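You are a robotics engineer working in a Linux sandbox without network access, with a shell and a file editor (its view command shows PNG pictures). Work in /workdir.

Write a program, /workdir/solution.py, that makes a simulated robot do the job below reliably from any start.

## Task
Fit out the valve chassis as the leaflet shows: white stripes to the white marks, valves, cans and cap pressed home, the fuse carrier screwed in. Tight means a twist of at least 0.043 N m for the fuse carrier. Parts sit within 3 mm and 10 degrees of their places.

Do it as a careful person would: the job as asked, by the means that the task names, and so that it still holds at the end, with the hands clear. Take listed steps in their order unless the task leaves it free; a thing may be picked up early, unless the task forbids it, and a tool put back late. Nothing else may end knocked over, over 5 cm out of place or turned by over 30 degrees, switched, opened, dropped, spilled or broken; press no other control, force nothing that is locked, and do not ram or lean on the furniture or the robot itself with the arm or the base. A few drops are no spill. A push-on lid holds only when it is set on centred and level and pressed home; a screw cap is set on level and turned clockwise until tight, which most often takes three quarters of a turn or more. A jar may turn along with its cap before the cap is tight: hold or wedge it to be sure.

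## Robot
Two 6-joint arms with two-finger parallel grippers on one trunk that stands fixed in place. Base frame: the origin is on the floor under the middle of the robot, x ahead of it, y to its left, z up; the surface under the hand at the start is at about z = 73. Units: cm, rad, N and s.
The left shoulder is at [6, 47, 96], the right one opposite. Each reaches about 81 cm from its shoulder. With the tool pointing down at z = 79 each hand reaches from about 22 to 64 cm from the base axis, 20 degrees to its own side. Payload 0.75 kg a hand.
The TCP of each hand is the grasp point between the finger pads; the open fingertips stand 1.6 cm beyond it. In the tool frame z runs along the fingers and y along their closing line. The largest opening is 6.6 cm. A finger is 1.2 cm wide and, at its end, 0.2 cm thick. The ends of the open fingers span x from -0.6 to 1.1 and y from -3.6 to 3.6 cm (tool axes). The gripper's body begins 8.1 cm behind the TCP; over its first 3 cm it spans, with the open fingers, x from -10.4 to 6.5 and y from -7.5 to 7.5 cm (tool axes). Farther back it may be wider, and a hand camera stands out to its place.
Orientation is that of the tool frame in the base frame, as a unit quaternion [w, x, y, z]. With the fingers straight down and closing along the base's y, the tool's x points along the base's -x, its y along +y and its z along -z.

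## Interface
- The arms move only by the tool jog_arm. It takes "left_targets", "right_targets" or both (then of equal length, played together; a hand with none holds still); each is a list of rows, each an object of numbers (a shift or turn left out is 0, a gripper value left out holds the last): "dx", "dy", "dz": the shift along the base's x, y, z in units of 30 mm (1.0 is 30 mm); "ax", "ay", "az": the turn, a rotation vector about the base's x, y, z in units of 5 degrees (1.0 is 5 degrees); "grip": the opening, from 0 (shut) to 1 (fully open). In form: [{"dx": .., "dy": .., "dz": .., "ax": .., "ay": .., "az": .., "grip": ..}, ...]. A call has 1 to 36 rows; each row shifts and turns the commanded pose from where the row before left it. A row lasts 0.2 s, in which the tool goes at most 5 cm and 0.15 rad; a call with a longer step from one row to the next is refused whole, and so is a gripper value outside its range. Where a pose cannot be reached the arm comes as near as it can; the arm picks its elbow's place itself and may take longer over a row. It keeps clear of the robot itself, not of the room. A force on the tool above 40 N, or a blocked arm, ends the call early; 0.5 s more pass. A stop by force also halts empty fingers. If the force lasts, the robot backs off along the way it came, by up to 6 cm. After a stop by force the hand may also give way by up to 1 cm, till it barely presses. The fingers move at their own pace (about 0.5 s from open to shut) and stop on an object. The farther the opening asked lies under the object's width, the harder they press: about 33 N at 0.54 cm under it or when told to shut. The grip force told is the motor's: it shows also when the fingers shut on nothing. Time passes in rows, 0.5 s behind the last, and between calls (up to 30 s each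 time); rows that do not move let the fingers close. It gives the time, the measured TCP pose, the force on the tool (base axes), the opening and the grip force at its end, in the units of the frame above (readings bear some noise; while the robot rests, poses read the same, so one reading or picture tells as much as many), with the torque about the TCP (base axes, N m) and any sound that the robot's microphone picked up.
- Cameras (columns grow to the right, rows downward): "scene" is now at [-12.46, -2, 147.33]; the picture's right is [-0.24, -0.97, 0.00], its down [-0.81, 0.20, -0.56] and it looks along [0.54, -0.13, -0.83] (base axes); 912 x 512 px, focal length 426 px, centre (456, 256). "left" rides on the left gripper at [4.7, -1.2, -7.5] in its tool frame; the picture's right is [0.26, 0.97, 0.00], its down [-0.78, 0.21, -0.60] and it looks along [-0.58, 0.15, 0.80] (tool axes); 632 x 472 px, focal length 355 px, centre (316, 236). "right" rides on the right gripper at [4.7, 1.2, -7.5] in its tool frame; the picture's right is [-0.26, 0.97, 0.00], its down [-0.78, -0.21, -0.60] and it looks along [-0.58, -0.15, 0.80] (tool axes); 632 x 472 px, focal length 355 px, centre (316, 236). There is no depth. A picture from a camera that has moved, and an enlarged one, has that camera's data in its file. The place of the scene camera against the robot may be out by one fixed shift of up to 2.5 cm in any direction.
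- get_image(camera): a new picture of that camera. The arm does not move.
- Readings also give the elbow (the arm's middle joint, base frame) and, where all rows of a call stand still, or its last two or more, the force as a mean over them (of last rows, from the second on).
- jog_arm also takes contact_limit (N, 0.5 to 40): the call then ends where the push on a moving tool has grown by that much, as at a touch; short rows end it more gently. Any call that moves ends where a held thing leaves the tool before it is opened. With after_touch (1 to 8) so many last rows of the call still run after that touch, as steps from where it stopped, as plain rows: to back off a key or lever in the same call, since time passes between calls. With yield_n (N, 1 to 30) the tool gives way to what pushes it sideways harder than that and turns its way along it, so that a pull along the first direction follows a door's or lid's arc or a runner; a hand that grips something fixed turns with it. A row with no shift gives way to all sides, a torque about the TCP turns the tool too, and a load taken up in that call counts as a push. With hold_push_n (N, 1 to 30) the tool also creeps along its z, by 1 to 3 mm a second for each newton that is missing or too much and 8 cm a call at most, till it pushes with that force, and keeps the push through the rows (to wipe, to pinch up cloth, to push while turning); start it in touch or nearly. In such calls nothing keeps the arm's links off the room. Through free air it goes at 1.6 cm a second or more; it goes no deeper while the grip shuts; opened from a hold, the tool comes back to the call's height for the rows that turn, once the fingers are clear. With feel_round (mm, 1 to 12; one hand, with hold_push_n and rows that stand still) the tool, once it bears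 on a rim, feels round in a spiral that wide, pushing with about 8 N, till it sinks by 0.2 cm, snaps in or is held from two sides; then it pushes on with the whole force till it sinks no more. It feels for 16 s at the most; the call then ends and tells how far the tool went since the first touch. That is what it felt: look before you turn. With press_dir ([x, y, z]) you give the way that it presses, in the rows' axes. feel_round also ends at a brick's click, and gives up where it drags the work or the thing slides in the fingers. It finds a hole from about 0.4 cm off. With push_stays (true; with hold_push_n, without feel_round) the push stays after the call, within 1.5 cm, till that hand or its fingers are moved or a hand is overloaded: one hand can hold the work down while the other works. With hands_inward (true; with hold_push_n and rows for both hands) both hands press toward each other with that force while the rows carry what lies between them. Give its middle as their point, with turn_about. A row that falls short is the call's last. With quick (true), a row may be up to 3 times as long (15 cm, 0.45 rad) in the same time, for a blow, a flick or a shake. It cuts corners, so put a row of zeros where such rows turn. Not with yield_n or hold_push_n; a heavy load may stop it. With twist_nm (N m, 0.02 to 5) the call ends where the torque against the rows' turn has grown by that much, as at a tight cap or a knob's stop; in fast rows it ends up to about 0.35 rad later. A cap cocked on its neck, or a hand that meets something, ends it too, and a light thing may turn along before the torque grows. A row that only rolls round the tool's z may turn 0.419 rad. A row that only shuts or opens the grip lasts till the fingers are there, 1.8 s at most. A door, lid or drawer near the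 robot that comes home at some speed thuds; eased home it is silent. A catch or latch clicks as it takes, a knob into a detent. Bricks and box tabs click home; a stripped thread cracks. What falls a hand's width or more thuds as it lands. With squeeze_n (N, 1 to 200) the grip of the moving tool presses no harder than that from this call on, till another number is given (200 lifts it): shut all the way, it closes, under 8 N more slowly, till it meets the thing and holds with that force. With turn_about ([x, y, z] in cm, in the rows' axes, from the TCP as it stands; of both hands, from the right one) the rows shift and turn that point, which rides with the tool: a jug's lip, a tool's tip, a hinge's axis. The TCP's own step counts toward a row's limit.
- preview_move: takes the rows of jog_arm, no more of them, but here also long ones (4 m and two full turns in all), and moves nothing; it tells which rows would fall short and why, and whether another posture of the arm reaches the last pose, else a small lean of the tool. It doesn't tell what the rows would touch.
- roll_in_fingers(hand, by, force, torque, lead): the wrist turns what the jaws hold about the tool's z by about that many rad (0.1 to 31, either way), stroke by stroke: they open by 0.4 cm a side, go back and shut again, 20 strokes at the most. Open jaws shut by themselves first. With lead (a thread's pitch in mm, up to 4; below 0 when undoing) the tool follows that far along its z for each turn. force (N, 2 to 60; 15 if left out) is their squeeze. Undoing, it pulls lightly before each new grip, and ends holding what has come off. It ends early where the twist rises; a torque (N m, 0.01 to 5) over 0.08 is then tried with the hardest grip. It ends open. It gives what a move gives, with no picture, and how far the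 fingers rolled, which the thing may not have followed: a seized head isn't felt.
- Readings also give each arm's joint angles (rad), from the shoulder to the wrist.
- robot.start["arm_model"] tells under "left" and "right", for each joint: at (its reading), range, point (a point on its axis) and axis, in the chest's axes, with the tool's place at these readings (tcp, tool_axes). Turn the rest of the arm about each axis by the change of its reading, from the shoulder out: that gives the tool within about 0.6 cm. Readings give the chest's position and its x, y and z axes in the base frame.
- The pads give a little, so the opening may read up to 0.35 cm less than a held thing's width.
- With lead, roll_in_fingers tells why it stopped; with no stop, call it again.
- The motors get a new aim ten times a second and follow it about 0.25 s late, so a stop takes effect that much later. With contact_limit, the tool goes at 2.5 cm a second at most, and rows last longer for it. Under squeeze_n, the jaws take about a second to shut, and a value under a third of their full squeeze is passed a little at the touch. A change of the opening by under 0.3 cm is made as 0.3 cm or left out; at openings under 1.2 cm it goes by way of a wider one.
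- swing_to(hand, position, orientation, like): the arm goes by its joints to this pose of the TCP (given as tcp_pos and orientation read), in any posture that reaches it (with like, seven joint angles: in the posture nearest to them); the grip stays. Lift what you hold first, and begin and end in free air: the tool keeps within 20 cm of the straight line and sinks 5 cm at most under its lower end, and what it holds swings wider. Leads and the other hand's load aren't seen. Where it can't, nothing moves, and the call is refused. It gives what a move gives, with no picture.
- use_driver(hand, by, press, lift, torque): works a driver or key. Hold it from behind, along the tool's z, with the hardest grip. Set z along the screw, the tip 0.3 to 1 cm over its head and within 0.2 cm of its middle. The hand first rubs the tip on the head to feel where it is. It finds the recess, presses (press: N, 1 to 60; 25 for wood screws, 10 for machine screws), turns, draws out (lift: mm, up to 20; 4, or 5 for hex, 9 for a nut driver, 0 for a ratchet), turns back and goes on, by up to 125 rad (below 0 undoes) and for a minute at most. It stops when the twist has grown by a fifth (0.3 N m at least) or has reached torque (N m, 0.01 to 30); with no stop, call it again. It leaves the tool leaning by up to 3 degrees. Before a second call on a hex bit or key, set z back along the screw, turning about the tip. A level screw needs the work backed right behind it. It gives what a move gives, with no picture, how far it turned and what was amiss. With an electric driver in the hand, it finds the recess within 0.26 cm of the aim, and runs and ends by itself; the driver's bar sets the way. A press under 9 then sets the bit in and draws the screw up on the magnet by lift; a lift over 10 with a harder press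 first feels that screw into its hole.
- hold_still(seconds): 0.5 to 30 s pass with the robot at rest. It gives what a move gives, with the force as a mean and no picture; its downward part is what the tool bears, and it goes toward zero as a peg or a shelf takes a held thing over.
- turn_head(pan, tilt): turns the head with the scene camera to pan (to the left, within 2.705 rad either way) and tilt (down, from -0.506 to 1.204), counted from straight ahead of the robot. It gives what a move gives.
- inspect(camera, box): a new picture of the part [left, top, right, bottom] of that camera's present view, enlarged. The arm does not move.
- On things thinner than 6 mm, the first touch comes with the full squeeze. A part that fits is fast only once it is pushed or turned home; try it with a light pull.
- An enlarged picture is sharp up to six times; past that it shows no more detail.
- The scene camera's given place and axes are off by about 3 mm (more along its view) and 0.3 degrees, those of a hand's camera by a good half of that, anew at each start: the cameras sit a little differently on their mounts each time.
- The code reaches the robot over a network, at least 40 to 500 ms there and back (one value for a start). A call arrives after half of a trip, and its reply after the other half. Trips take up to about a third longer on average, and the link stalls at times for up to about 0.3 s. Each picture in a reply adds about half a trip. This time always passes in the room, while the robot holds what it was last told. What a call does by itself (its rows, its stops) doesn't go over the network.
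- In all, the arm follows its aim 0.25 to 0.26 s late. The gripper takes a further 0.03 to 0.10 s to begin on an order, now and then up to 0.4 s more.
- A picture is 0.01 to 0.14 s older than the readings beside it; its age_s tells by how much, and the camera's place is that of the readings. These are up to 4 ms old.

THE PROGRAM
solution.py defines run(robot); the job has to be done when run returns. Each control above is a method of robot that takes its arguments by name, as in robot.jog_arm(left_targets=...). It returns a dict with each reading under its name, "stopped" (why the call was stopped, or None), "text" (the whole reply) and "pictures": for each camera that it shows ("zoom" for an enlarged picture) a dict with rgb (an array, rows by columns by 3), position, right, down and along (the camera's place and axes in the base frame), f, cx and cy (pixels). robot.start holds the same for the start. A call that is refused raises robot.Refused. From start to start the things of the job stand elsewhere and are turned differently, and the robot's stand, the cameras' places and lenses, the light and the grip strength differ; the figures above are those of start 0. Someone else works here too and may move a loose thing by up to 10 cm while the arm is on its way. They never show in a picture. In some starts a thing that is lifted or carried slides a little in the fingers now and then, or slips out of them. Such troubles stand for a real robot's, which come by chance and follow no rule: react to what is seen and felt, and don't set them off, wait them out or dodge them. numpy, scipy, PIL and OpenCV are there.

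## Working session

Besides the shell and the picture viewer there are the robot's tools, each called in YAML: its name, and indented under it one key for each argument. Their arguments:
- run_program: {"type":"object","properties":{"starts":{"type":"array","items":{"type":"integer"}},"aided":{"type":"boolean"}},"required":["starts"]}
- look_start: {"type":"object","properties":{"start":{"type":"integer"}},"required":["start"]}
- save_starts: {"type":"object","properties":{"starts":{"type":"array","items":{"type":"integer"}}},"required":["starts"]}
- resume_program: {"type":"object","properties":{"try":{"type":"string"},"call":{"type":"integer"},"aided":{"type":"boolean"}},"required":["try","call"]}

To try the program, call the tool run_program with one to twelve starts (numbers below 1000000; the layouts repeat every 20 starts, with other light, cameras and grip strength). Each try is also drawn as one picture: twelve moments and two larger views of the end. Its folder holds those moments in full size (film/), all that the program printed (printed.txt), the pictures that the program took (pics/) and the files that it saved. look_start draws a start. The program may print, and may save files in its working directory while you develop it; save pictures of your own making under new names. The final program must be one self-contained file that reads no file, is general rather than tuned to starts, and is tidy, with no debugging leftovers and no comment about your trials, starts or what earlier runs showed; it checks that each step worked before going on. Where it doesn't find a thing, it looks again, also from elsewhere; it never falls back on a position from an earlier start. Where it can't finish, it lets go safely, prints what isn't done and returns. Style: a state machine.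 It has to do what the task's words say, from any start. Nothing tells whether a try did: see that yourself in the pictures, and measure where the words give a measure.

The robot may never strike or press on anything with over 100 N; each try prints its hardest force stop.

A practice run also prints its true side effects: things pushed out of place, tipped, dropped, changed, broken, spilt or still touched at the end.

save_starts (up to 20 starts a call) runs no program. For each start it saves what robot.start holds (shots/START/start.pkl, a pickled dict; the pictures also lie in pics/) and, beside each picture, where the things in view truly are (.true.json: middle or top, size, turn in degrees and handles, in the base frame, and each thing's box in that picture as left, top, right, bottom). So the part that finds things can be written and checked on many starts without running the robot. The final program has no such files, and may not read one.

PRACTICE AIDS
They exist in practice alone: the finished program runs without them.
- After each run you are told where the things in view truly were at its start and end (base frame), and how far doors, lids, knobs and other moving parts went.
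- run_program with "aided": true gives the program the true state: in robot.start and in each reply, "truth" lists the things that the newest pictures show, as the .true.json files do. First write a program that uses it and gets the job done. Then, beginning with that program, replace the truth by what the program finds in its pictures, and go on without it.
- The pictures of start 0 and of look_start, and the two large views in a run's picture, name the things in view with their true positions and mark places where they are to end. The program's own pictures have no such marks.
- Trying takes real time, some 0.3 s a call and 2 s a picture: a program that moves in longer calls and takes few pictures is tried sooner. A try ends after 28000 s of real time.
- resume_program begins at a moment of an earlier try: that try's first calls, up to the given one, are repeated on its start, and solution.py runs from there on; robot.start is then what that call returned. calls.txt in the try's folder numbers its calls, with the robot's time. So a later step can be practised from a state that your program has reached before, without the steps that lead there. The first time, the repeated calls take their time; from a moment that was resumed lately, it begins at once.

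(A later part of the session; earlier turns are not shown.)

```bash
cd /workdir && cat src/25_shapes.py src/30_plan.py
```

```text
# ---------------------------------------------------------------- the things of the job

COLOURS = {
    "table": (62, 84, 110), "plate": (134, 129, 105), "apron": (70, 76, 70), "iron": (44, 39, 33),
    "socket": (66, 46, 36), "hole": (30, 28, 26), "white": (205, 203, 198), "wood": (130, 92, 58),
    "wood side": (80, 54, 30), "red": (130, 45, 45), "green": (40, 92, 62), "black": (34, 34, 35),
    "brown": (88, 54, 38), "yellow": (135, 108, 46), "gold": (80, 60, 18), "glass": (66, 68, 70),
    "steel": (70, 70, 76), "lid": (118, 118, 114), "cap side": (140, 145, 146),
}

TABLE = 73.0
PLATE = 3.42  # the chassis plate above the table; the chassis frame lies in that plate
RED_SOCKETS = [(-4.0, 9.8), (-4.0, 3.6), (-4.0, -2.6)]
SOCKETS = {"brown": (-4.0, -9.2), "black": (4.2, 9.8), "green": (4.2, 3.6), "yellow": (4.2, -2.6)}
HOLDER = (-0.2, -6.6)
BAND = (1.45, 3.39, 1.43)  # bottom, top and radius of a plug-in part's striped base


def lathe(colour, *profile, at=(0, 0)):
    """A convex solid of revolution from (z, radius) pairs."""
    angles = np.arange(32) * math.pi / 16
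    return colour, np.array([(at[0] + r * math.cos(a), at[1] + r * math.sin(a), z) for z, r in profile for a in angles])


def block(colour, xs, ys, zs):
    return colour, np.array([(x, y, z) for x in xs for y in ys for z in zs], float)


def base(colour):
    return lathe(colour, (BAND[0], BAND[2]), (BAND[1], BAND[2]))


def bulb(radius, top, dome):
    arc = [(top - dome + dome * math.sin(a), radius * math.cos(a)) for a in np.linspace(0, 1.45, 6)]
    return lathe("glass", (BAND[1], min(radius + 0.05, 1.3)), (BAND[1] + 0.9, radius), *arc)


def chassis_solids():
    sides = (-7.75, 7.65), (-12.92, 12.92)
    solids = [block("apron", *sides, (-3.03, 0)), block("plate", *sides, (0,))]
    for colour, at in [("red", at) for at in RED_SOCKETS] + list(SOCKETS.items()):
        solids += [lathe(colour, (0, 2.14), at=at),
                   block("white", (at[0] - 2.8, at[0] - 1.5), (at[1] - 0.17, at[1] + 0.17), (0,)),
                   lathe("socket", (0, 1.5), (1.45, 1.5), at=at),
                   lathe("hole", (1.45, 0.44), at=at)]
    return solids + [lathe("black", (0, 0.89), (1.8, 0.89), at=HOLDER),
                     block("iron", (3.62, 7.13), (-12.66, -8.42), (0, 3.95))]


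def stand_solids(places):
    sides = (-9.5, 9.5), (-5.7, 5.7)
    solids = [block("wood side", *sides, (0, 0.79)), block("wood", *sides, (0.79,))]
    for name, x, y, _ in places:
        radius = KINDS[name].cup
        if radius:
            solids += [lathe("wood side", (0.79, radius), (2.4, radius), at=(x, y)),
                       lathe("wood", (2.4, radius), at=(x, y))]
    return solids


@dataclass(frozen=True)
class Kind:
    """One sort of part. Its frame has the foot at the origin and the stripe, if any, towards -x."""
    side: str  # the arm that fits it
    solids: list
    width: float  # between the jaws
    grips: tuple  # heights of the TCP above the foot, the best first
    tilts: tuple = (25, 30, 35, 40)  # of the tool, in degrees
    keyed: bool = True
    cup: float = 1.55  # outer radius of its cup on the stand
    seat: float = 0.11  # its foot above the plate when it is home
    entry: float = 1.35  # its way from the first touch to home
    hold: float = 30.0  # newtons of push that the grip passes on
    press_opening: float = 0.8  # of the fingertips when they press on its top
    press_below: float = 0.1  # how far under the top they then bear


KINDS = {
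    "fuse carrier": Kind("right", [lathe("black", (1.55, 1.09), (2.9, 1.09))], 2.05, (3.3,), (0, 4),
                         keyed=False, cup=0.88, seat=0.62, entry=1.2),
    "capacitor": Kind("right", [base("yellow"), lathe("gold", (BAND[1], 1.42), (8.33, 1.42), (8.56, 1.31)),
                                lathe("yellow", (8.56, 1.31))], 2.74, (5.8, 6.6), press_opening=0.0, press_below=0.0),
    "green valve": Kind("left", [base("green"), bulb(1.485, 8.74, 1.23)], 2.75, (5.8, 6.6)),
    "black valve": Kind("left", [base("black"), bulb(1.61, 9.5, 1.2), lathe("lid", (9.5, 0.45), (10.47, 0.45))],
                        3.0, (5.8, 6.6), press_opening=1.4, press_below=1.1),
    "red valve": Kind("left", [base("red"), bulb(1.24, 7.12, 1.08)], 2.44, (5.4, 6.0)),
    "brown valve": Kind("right", [base("brown"), bulb(1.25, 8.1, 1.08)], 2.44, (5.6, 6.3, 7.0)),
    "white cap": Kind("left", [lathe("cap side", (0, 0.9), (1.42, 0.9), (1.7, 0.72)), lathe("white", (1.7, 0.72))],
                      1.64, (2.2,), (15, 20, 25, 30), keyed=False, cup=0.0, seat=9.82, entry=0.8, hold=18.0,
                      press_opening=0.0, press_below=0.0),
    "can": Kind("right", [lathe("steel", (0, 1.7), (7.8, 1.7)), lathe("lid", (7.8, 1.7)), lathe("hole", (7.8, 0.57))],
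                3.32, (6.0, 6.7, 7.4), keyed=False, cup=0.0, seat=0.0, entry=7.2, hold=15.0,
                press_opening=2.0, press_below=0.0),
}

# What stands on the two stands: name, and the foot's place in the stand's frame.
STANDS = {
    "left": [("red valve", -6.5, -3, 1), ("red valve", -3.3, 3, 1), ("red valve", 0, -3, 1),
             ("green valve", 3.3, 3, 1), ("black valve", 6.5, -3, 1)],
    "right": [("brown valve", -6.5, 3, 1), ("fuse carrier", 0, 3, 0.9), ("capacitor", 6.5, 3, 1),
              ("can", -6.7, -3, 0.8), ("can", 0, -3, 0.8), ("can", 6.7, -3, 0.8)],
}

# The leaflet's steps: what goes where on the chassis.
STEPS = ([("fuse carrier", HOLDER), ("capacitor", SOCKETS["yellow"]), ("green valve", SOCKETS["green"]),
          ("black valve", SOCKETS["black"]), ("white cap", SOCKETS["black"])]
         + [("red valve", at) for at in RED_SOCKETS[::-1]] + [("can", at) for at in RED_SOCKETS]
         + [("brown valve", SOCKETS["brown"])])


@dataclass(eq=False)
class Thing:
    """Convex solids, listed from the bottom up, and the pose at which they are believed to be."""
    name: str
    solids: list
    pose: np.ndarray = field(default_factory=lambda: np.eye(4))
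    carrier: bool = False  # other things stand on it or in front of it
    support: "Thing" = None  # the stand or chassis that it is on
    spin_known: bool = False

    @property
    def kind(self):
        return KINDS[self.name]

    @property
    def height(self):
        return max(points[:, 2].max() for _, points in self.solids)

    @property
    def place(self):
        return self.pose[:3, 3]


# ---------------------------------------------------------------- room for the gripper

STANDOFF = 8.0  # the hand looks at a part from this far before it takes it
PICK_GAP, RELEASE_GAP = 1.5, 1.0  # by how much the jaws are wider than the part


def gripper_points(opening):
    """Points on the outside of the fingers, the body and the cameras, in the tool frame."""
    points = []
    for z in np.linspace(1.6, -7.4, 13):
        back = np.interp(-z, [-1.6, 4.6, 7.4], [-0.4, -3.1, -2.3])
        front = np.interp(-z, [-1.6, 4.0, 7.4], [1.0, 2.9, 2.0])
        thick = np.interp(-z, [-1.6, 3.0, 5.0], [0.25, 2.4, 2.7])
        for x in np.linspace(back, front, 4):
            points += [(x, side * (opening / 2 + y), z) for side in (-1, 1) for y in (0, thick / 2, thick)]
    points += [(x, y, -7.5) for x in (-3.2, 0, 2.2) for y in np.linspace(-7.5, 7.5, 13)]
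    for x, z in ((3.0, -7.6), (4.0, -7.6), (5.5, -6.9), (6.5, -8.1), (-6, -8.8), (-8, -8.8), (-10.4, -8.8)):
        points += [(x, y, z) for y in np.linspace(-2.4, 2.4, 5)]
    return np.array(points)


def finger_hulls(opening):
    """Two convex solids, in the tool frame, that hold all that the fingers hide from the hand's camera."""
    sections = (-0.6, 0.5, 1.75), (1.2, 0.5, 1.75), (3.0, 5.0, -4.0), (-3.0, 7.0, -4.0), (2.5, 9.0, -7.0)
    half = np.array([(x, opening / 2 + y, z) for x, thick, z in sections for y in (-0.15, thick)])
    return [half * [1, side, 1] for side in (-1, 1)]


def skin(part):
    """Points on the outside of a part, in its own frame."""
    radius = max(np.hypot(*points[:, :2].T).max() for _, points in part.solids)
    return lathe("", *[(z, radius) for z in np.linspace(0, part.height, 7)])[1][::4]


class Obstacles:
    """The things as boxes and cylinders, without the round ones that stand on the axis of spared."""

    def __init__(self, things, spared=None):
        frames, halves, radii = [], [], []
        for thing in things:
            for _, points in thing.solids:
                low, high = points.min(axis=0), points.max(axis=0)
                frame, half = thing.pose @ pose(point=(low + high) / 2), (high - low) / 2
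                radius = half[0] if len(points) > 8 else 0.0
                on_axis = spared is not None and norm(apply(invert(spared), frame[:3, 3])[:2]) < 0.8
                if half[2] > 0 and not (radius and on_axis):
                    frames.append(invert(frame))
                    halves.append(half - [radius, radius, 0])
                    radii.append(radius)
        self.frames, self.halves, self.radii = np.array(frames), np.array(halves), np.array(radii)

    def clearance(self, points, tools):
        """Least distance of points that ride with the tool, over the given poses of it."""
        least = math.inf
        for tool in tools:
            frames = self.frames @ tool
            out = np.abs(points @ frames[:, :3, :3].transpose(0, 2, 1) + frames[:, None, :3, 3]) - self.halves[:, None]
            side = np.hypot(np.maximum(out[..., 0], 0), np.maximum(out[..., 1], 0)) - self.radii[:, None]
            distance = np.hypot(np.maximum(side, 0), np.maximum(out[..., 2], 0))
            least = min(least, (distance + np.minimum(np.maximum(side, out[..., 2]), 0)).min())
        return float(least)


def spare_reach(arm, tool):
    """By how much the wrist stays inside the arm's stretched length."""
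    return 60.6 - norm(tool[:3, 3] - 20 * tool[:3, 2] - arm.chain.shoulder)


def bearing(arm, point):
    out = point - arm.chain.shoulder
    return math.atan2(out[1], out[0])


def within_reach(arm, tool, spare=0.8):
    """The pose, if need be with the tool leaning about the TCP so that the wrist comes nearer to the shoulder."""
    lean = rot(rot(UP * bearing(arm, tool[:3, 3])) @ [0, -0.02, 0])
    for _ in range(30):
        if spare_reach(arm, tool) >= spare:
            break
        tool = pose(lean @ tool[:3, :3], tool[:3, 3])
    return tool


def backed_off(tool, distance):
    return shifted(tool, -tool[:3, 2] * distance)


def raised(frame, height):
    return shifted(frame, UP * height)


def route(arm, goal, things, load=None, margin=1.5):
    """Joint angles on a way to goal that rises no higher than it must to clear the things."""
    room, start = Obstacles(things), arm.tool
    points = gripper_points(arm.opening)
    if load is not None:
        points = np.vstack([points, load])
    for level in np.arange(min(start[2, 3], goal[2, 3]), 112.0, 1.5):
        first, last = (within_reach(arm, raised(end, max(0.0, level - end[2, 3])), min(1.0, spare_reach(arm, end)))
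                       for end in (start, goal))
        if room.clearance(points, [first, last]) < margin:
            continue
        rise = arm.line(arm.q, first)
        across = arm.sweep(rise[-1], arm.joints_at(last))
        if room.clearance(points, [arm.chain.forward(q + arm.offset) for q in across]) >= margin:
            return rise + across + arm.line(across[-1], goal)
    raise Trouble("the %s arm finds no free way" % arm.side)


@dataclass
class Grasp:
    cost: float
    pick: np.ndarray  # poses of the tool
    place: np.ndarray


def pose_cost(arm, tools, opening, room):
    """What speaks against the tool passing through these poses: little room, and a stretched arm."""
    spare = min(spare_reach(arm, tool) for tool in tools)
    if spare < 0.15:
        return math.inf
    tight = max(0.0, 1.1 - room.clearance(gripper_points(opening), tools))
    return 2 * tight + 6 * tight ** 2 + 0.25 * max(0.0, 2.0 - spare) ** 2


def plan_grasp(arm, part, seat, things, heading=None):
    """The best way to take an upright part and set it on its seat. With heading, the hand picks from about there."""
    kind = part.kind
    others = [thing for thing in things if thing is not part]
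    at_pick, at_seat = Obstacles(others, part.pose), Obstacles(others, seat)
    swings = np.radians(np.arange(-80, 81, 8))
    options = []
    for rank, grip in enumerate(kind.grips):
        for tilt, dislike in zip(np.radians(kind.tilts), np.linspace(0, 0.6, len(kind.tilts)) + 0.3 * rank):
            def pick(towards):
                tool = tool_pose(part.place + UP * grip, towards, tilt)
                tools = [tool, backed_off(tool, 2.5), within_reach(arm, backed_off(tool, STANDOFF))]
                cost = pose_cost(arm, tools, kind.width + PICK_GAP, at_pick)
                cost += 0.3 * wrap(towards - bearing(arm, part.place)) ** 2
                return cost + (0 if heading is None else 3 * wrap(towards - heading) ** 2), tool

            def place(swing):
                towards = bearing(arm, seat[:3, 3]) + swing
                tool = tool_pose(seat[:3, 3] + UP * grip, towards, tilt)
                cost = pose_cost(arm, [tool, raised(tool, kind.entry + 1)], kind.width + RELEASE_GAP, at_seat)
                hidden = kind.keyed * max(0.0, abs(wrap(towards - yaw_of(seat))) - 0.95)
                return cost + 1.5 * swing ** 2 + 30 * hidden ** 2, tool

            places = [option for option in map(place, swings) if option[0] < 20]
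            if kind.keyed and heading is None:
                turn = yaw_of(part.pose) - yaw_of(seat)
                pairs = [(pick(heading_of(option[1]) + turn), option) for option in places]
            else:
                picks = [pick(bearing(arm, part.place) + swing) for swing in swings * 1.25]
                pairs = [(first, second) for first in picks for second in places]
            options += [Grasp(first[0] + second[0] + dislike, first[1], second[1]) for first, second in pairs]
    for grasp in sorted(options, key=lambda option: option.cost)[:40]:
        if grasp.cost < 12 and all(arm.reaches(tool) for tool in (grasp.pick, grasp.place)):
            return grasp
    raise Trouble("there is no room to take the %s to its place" % part.name)
```

```bash
cd /workdir && cat src/50_vision.py src/60_calib.py
```

```text
# ---------------------------------------------------------------- matching the shapes to pictures

TONE_AXES = np.array([[0.35, 0.35, 0.35], [1.0, -1.0, 0.0], [0.0, -1.0, 1.0]], np.float32).T
DARK = 20.0


def tone(rgb):
    """Log brightness and two log colour ratios: their steps hardly depend on the light."""
    return np.log(np.asarray(rgb, np.float32) + DARK) @ TONE_AXES


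def sample(image, pixels):
    flat = pixels.reshape(-1, pixels.shape[-2], 2).astype(np.float32)
    values = cv2.remap(image, flat, None, cv2.INTER_LINEAR, borderMode=cv2.BORDER_REPLICATE)
    return values.reshape(*pixels.shape[:-1], *image.shape[2:])


def camera_frame(picture):
    left, _, right = np.linalg.svd(np.array([picture["right"], picture["down"], picture["along"]]).T)
    return pose(left @ right, picture["position"])


@dataclass
class Outline:
    """Points on the visible edges of a thing, in its own frame."""
    points: np.ndarray
    normals: np.ndarray  # outward, in the picture
    contrast: np.ndarray  # expected step of tone from outside to inside


class View:
    """A picture, the true pose of its camera, and the fingers that hide a part of it."""

    def __init__(self, picture, frame, fingers=()):
        self.rgb = np.asarray(picture["rgb"], np.float32)
        self.frame, self.fingers = frame, fingers
        self.focal, self.centre = picture["f"], np.array([picture["cx"], picture["cy"]]) - 0.5
        self.size = np.array(self.rgb.shape[1::-1])

    def pixels(self, seen):
        return seen[..., :2] / np.maximum(seen[..., 2:], 0.1) * self.focal + self.centre

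    def project(self, points):
        return self.pixels(apply(invert(self.frame), points))

    def inside(self, pixels, margin=3):
        return np.all((pixels > margin) & (pixels < self.size - 1 - margin), axis=-1)

    def hull(self, points):
        """The corners of a convex solid's outline, in the camera's frame."""
        seen = apply(invert(self.frame), points)
        front, behind = seen[seen[:, 2] > 1], seen[seen[:, 2] <= 1]
        cuts = front[:, None] + (behind - front[:, None]) * ((front[:, 2:] - 1) / (front[:, 2:] - behind[:, 2]))[..., None]
        seen = np.vstack([front, cuts.reshape(-1, 3)])
        if len(seen) < 3:
            return None
        return seen[cv2.convexHull(self.pixels(seen).astype(np.float32), returnPoints=False)[:, 0]]

    def paint(self, things, held=None):
        """A picture of solid numbers, and per number its thing, colour and outline. Number 0 is the background."""
        def farness(thing):
            top = apply(thing.pose, UP * thing.height)
            return thing.carrier, norm((top - self.frame[:3, 3])[:2]) - 0.3 * top[2]

        solids = []
        for thing in sorted((t for t in things if t is not held), key=farness, reverse=True) + [None, held][:2 if held else 1]:
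            if thing is None:
                solids += [(None, "black", self.hull(finger)) for finger in self.fingers]
                continue
            from_above = apply(invert(thing.pose), self.frame[:3, 3])[2] > 2
            solids += [(thing, colour, self.hull(apply(thing.pose, points)))
                       for colour, points in thing.solids[::1 if from_above else -1]]
        solids = [(None, "table", None)] + [solid for solid in solids if solid[2] is not None]
        numbers = np.zeros(self.rgb.shape[:2], np.uint16)
        for number, (_, _, hull) in enumerate(solids[1:], 1):
            cv2.fillConvexPoly(numbers, np.rint(self.pixels(hull) * 16).astype(np.int32), number, shift=4)
        return numbers, solids

    def outline(self, group, things, held=None):
        """The visible edges of a group of things, in the frame of the first."""
        numbers, solids = self.paint(things, held)
        spacing = 2.0 if len(group) == 1 and group[0].height < 3 else 4.0
        tones = tone([COLOURS[colour] for _, colour, _ in solids])
        found = [(np.zeros((0, 3)), np.zeros((0, 2)), np.zeros((0, 3)))]
        for number, (thing, _, hull) in enumerate(solids):
            if thing not in group or len(hull) < 3:
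                continue
            hull = np.vstack([hull, hull[:1]])
            corners = self.pixels(hull)
            sides = np.diff(corners, axis=0)
            reached = np.r_[0, np.cumsum(np.hypot(*sides.T))]
            along = np.arange(spacing / 2, reached[-1], spacing)
            side = np.searchsorted(reached, along) - 1
            pixels = np.stack([np.interp(along, reached, values) for values in corners.T], axis=1)
            depth = 1 / np.interp(along, reached, 1 / hull[:, 2])
            normals = sides[side][:, ::-1] * [1, -1] / np.diff(reached)[side, None]
            shown = self.inside(pixels)
            pixels, depth, normals = pixels[shown], depth[shown], normals[shown]
            inner, outer = (numbers[tuple(np.rint(pixels + normals * step).astype(int).T[::-1])] for step in (-1.2, 2.0))
            contrast = tones[number] - tones[outer]
            keep = (inner == number) & (outer < number) & contrast.any(axis=1)
            seen = np.c_[(pixels - self.centre) / self.focal, np.ones(len(pixels))] * depth[:, None]
            found.append((apply(invert(group[0].pose) @ self.frame, seen[keep]), normals[keep], contrast[keep]))
        return Outline(*(np.vstack(column) for column in zip(*found)))


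def agreement(steps, expected):
    """How much steps of tone look like the expected ones: about their size if alike, near 0 if not."""
    size = np.linalg.norm(expected, axis=-1)
    along = (steps * expected).sum(axis=-1) / size
    sure = 0.85 * np.clip(size / 0.6, 0, 1)
    length = np.linalg.norm(steps, axis=-1)
    return sure * np.maximum(along, 0) ** 2 / (length + 1e-6) + (1 - sure) * length


def carry(group, motion):
    for thing in group:
        thing.pose = motion @ thing.pose


def search(view, group, things, pivot, spans, grain=4.0, held=None):
    """Moves a group to the best of a grid of shifts and turns about pivot, and returns its score from 0 to 1."""
    edges = view.outline(group, things, held)
    if len(edges.points) < 12:
        return 0.0
    chosen = np.linspace(0, len(edges.points) - 1, min(len(edges.points), 240)).astype(int)
    seen = apply(invert(view.frame) @ group[0].pose, edges.points[chosen])
    across = np.c_[edges.normals[chosen], np.zeros(len(chosen))] * seen[:, 2:] * grain * 0.9 / view.focal
    probes = apply(invert(pivot) @ view.frame, np.vstack([seen - across, seen + across]))
    to_camera = invert(view.frame) @ pivot
    grid = []
    for axis, span in zip(np.eye(6), spans):
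        nudged = view.pixels(apply(to_camera @ small_pose(axis * 1e-3), probes)) - view.pixels(apply(to_camera, probes))
        count = math.ceil(span * np.sqrt((nudged ** 2).sum(axis=1).mean()) * 1e3 / grain - 0.3)
        grid.append(np.linspace(-span, span, 2 * count + 1) if count else [0.0])
    trials = np.stack(np.meshgrid(*grid), axis=-1).reshape(-1, 6)
    tones = tone(cv2.GaussianBlur(view.rgb, (0, 0), grain / 3))
    scores = []
    for batch in np.array_split(trials, 1 + len(trials) // 1000):
        turns = (to_camera[:3, :3] @ Rotation.from_rotvec(batch[:, 3:]).as_matrix()).astype(np.float32)
        pixels = view.pixels(probes.astype(np.float32) @ turns.transpose(0, 2, 1) + apply(to_camera, batch[:, None, :3]))
        inner, outer = np.split(sample(tones, pixels), 2, axis=1)
        full = np.clip(0.5 * np.linalg.norm(edges.contrast[chosen], axis=1), 0.2, 0.6)
        scores.append(np.minimum(agreement(inner - outer, edges.contrast[chosen]) / full, 1).mean(axis=1))
    scores = np.concatenate(scores)
    carry(group, pivot @ small_pose(trials[scores.argmax()]) @ invert(pivot))
    return float(scores.max())


def nearest_edges(view, pixels, edges, reach):
    """Distance along each normal to the picture's best fitting edge, and whether there is one."""
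    steps = np.arange(-reach - 1.5, reach + 1.6, 0.5)
    profile = sample(cv2.GaussianBlur(view.rgb, (0, 0), 0.7), pixels[:, None] + edges.normals[:, None] * steps[:, None])
    slope = (profile[:, :-2] - profile[:, 2:]) / (profile.mean(axis=1, keepdims=True) + DARK) @ TONE_AXES
    strength = agreement(slope, edges.contrast[:, None])
    before, middle, after = strength[:, :-2], strength[:, 1:-1], strength[:, 2:]
    steps = steps[2:-2]
    rating = np.minimum(middle, 0.15) * (middle >= before) * (middle >= after) * np.exp(-1.2 * (steps / reach) ** 2)
    best = np.arange(len(pixels)), rating.argmax(axis=1)
    bend = np.minimum(before[best] - 2 * middle[best] + after[best], -1e-6)
    return steps[best[1]] + 0.25 * (before[best] - after[best]) / bend, (rating[best] > 0) & (middle[best] > 0.03)


def fit(views, group, things, pivot, sigmas, reaches=(6, 4, 3, 2, 2), held=None):
    """Lays a group's edges on those of the pictures, by shifts and turns about pivot that are likely within sigmas.

    Returns the share of edge points that were met and the covariance of the result.
    """
    x, share, prior = np.zeros(6), 0.0, np.diag(1 / np.square(sigmas))
    information = prior
    for reach in reaches:
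        rows, gaps, total = [], [], 0
        for view in views:
            edges = view.outline(group, things, held)
            total += len(edges.points)
            if not len(edges.points):
                continue
            points = apply(invert(pivot @ small_pose(x)) @ group[0].pose, edges.points)
            pixels = view.project(apply(pivot @ small_pose(x), points))
            gap, found = nearest_edges(view, pixels, edges, reach)
            nudged = [view.project(apply(pivot @ small_pose(x + axis * 1e-4), points)) - pixels for axis in np.eye(6)]
            rows.append((np.array(nudged) * edges.normals).sum(axis=2).T[found] * 1e4)
            gaps.append(gap[found])
        if total < 12:
            return 0.0, np.linalg.inv(prior)
        rows, gaps, step = np.vstack(rows), np.concatenate(gaps), np.zeros(6)
        for _ in range(8):
            weights = 0.25 / (1 + ((gaps - rows @ step) / (reach / 4)) ** 2)
            information = rows.T * weights @ rows + prior
            step = np.linalg.solve(information, rows.T @ (weights * gaps) - prior @ x)
        carry(group, pivot @ small_pose(x + step) @ invert(pivot @ small_pose(x)))
        x = x + step
        share = float((np.abs(gaps - rows @ step) < 1.0).sum() / total)
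    return share, np.linalg.inv(information)


def read_stripe(view, part, things, held=None):
    """Turns a part about its axis so that its stripe lies where the picture shows it. True if it shows."""
    numbers, solids = view.paint(things, held)
    own = [number for number, (thing, colour, _) in enumerate(solids) if thing is part and colour == part.solids[0][0]]
    angles = np.radians(np.arange(-180, 180, 2.0))
    outward = np.stack([-np.cos(angles), -np.sin(angles), 0 * angles], axis=1)
    heights = np.linspace(BAND[0] + 0.25, BAND[1] - 0.2, 7)
    points = apply(part.pose, outward[:, None] * (BAND[2] + 0.03) + heights[:, None] * UP)
    pixels = view.project(points)
    towards = apply(invert(part.pose), view.frame[:3, 3])[:2]
    facing = outward[:, :2] @ towards - BAND[2] > 0.2 * norm(towards)
    shown = view.inside(pixels, 0) & facing[:, None]
    shown[shown] = np.isin(numbers[tuple(np.rint(pixels[shown]).astype(int).T[::-1])], own)
    whiteness = np.log(sample(view.rgb, pixels).min(axis=2) + DARK)
    ridge = whiteness - np.maximum(np.roll(whiteness, 7, axis=0), np.roll(whiteness, -7, axis=0))
    usable = shown & np.roll(shown, 5, axis=0) & np.roll(shown, -5, axis=0)
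    # Letters are shorter than the stripe, so they fail at some height.
    strength = np.sort(np.where(usable, ridge, np.inf), axis=1)[:, 0]
    strength[usable.sum(axis=1) < 4] = 0.0
    peak = int(strength.argmax())
    if strength[peak] < 0.2:
        return False
    near = np.arange(peak - 6, peak + 7)
    white = whiteness[near % len(angles)][:, usable[peak]].mean(axis=1)
    white = np.maximum(white - (white.max() + max(white[0], white[-1])) / 2, 0)
    part.pose = part.pose @ upright([0, 0, 0], angles[peak] + math.radians(2) * ((near - peak) @ white) / white.sum())
    part.spin_known = True
    return True


# ---------------------------------------------------------------- hand cameras and calibration

class Eye:
    """The camera on one hand."""

    def __init__(self, arm):
        self.arm = arm
        self.told_mount = invert(arm.chain.home) @ camera_frame(arm.robot.start["pictures"][arm.side])
        self.error = np.zeros(6)  # of the told mount
        self.sightings = []  # joint readings, chassis as seen from the camera, weight of that

    @property
    def mount(self):
        return self.told_mount @ small_pose(self.error)

    def frame(self, q):
        return self.arm.chain.forward(q + self.arm.offset) @ self.mount

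    def view(self, picture):
        """The picture as a View; the camera's told pose also gives the freshest joint readings."""
        arm = self.arm
        q = arm.chain.inverse(camera_frame(picture) @ invert(self.told_mount), arm.q)
        arm.q = arm.q if q is None else q
        return View(picture, self.frame(arm.q), [apply(arm.tool, finger) for finger in finger_hulls(arm.opening)])

    def look(self):
        return self.view(self.arm.robot.get_image(camera=self.arm.side)["pictures"][self.arm.side])


class Head:
    """The scene camera."""

    def __init__(self, robot):
        self.robot = robot
        self.correction = np.eye(4)  # takes its told pose to the true one
        self.pan = self.whole = None

    def turn(self, pan):
        if pan != self.pan:
            self.robot.turn_head(pan=pan, tilt=0.87)
            self.pan, self.whole = pan, self.robot.get_image(camera="scene")["pictures"]["scene"]

    def view(self, picture):
        return View(picture, self.correction @ camera_frame(picture))

    def zoom(self, middle, half):
        """An enlarged view of a box in the room."""
        whole = self.view(self.whole)
        pixels = whole.project(middle + block("", (-1, 1), (-1, 1), (-1, 1))[1] * half)
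        box = np.clip([pixels.min(axis=0), pixels.max(axis=0)], 0, whole.size).astype(int)
        if np.any(box[1] - box[0] < 8):
            raise Trouble("a place is out of the scene camera's view")
        return self.view(self.robot.inspect(camera="scene", box=box.ravel().tolist())["pictures"]["zoom"])


def calibrate(eyes, chassis):
    """Finds the joints' reading errors, the cameras' mounts and the chassis that explain all sightings.

    Returns the remaining misfit, which is about 1 when all is well.
    """
    start = np.r_[chassis.pose[:3, 3], yaw_of(chassis.pose)]

    def adopt(x):
        chassis.pose = upright(x[:3], x[3])
        for eye, values in zip(eyes, x[4:].reshape(-1, 12)):
            eye.arm.offset, eye.error = values[:6], values[6:]

    def misfit(x):
        adopt(x)
        out = [(x[:4] - [*start[:2], TABLE + PLATE, start[3]]) / [2.0, 2.0, 0.1, 0.05]]
        for eye in eyes:
            out += [eye.arm.offset / 0.04, eye.error / [0.15, 0.15, 0.2, 0.003, 0.003, 0.003]]
            for q, seen, weight in eye.sightings:
                gap = invert(eye.frame(q) @ seen) @ chassis.pose
                out.append(weight @ np.r_[gap[:3, 3], rot_log(gap[:3, :3])])
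        return np.concatenate(out)

    guess = np.concatenate([start] + [np.r_[eye.arm.offset, eye.error] for eye in eyes])
    gaps = misfit(least_squares(misfit, guess, x_scale="jac", loss="soft_l1", f_scale=2.0).x)
    return math.sqrt(np.mean(gaps ** 2))


def sight_chassis(eye, view, chassis, things, doubt):
    """Measures the chassis in a hand camera's view, in which it may be off by doubt rad. True if it was found."""
    believed = chassis.pose
    search(view, [chassis], things, view.frame, np.array([0, 0, 8, 1, 1, 0.6]) * doubt, 6.0)
    search(view, [chassis], things, view.frame, [0, 0, 1.0, 0.03, 0.03, 0.04], 3.0)
    share, spread = fit([view], [chassis], things, chassis.pose, [1, 1, 1, 0.1, 0.1, 0.1], (8, 8, 6, 4, 3, 2, 2))
    seen, chassis.pose = invert(view.frame) @ chassis.pose, believed
    if share < 0.5:
        return False
    spread = spread + np.diag(np.square([0.025, 0.025, 0.025, 0.0012, 0.0012, 0.0012]))
    eye.sightings.append((eye.arm.q, seen, np.linalg.cholesky(np.linalg.inv(spread)).T))
    return True


def viewpoint(arm, target, heading, tilt, distance, lowest):
    """A tool pose from which target shows in the part of the hand camera's picture that the fingers leave free."""
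    while True:
        tool = tool_pose(target, heading, tilt)
        tool = shifted(tool, -tool[:3, :3] @ (np.array([-0.33, 0, 0.944]) * distance + [4.7, 0, -7.5]))
        tool[2, 3] = max(tool[2, 3], lowest)
        if spare_reach(arm, tool) > 1.5 or tilt > 0.8:
            return tool
        tilt, distance = tilt + 0.05, distance - 0.3
```

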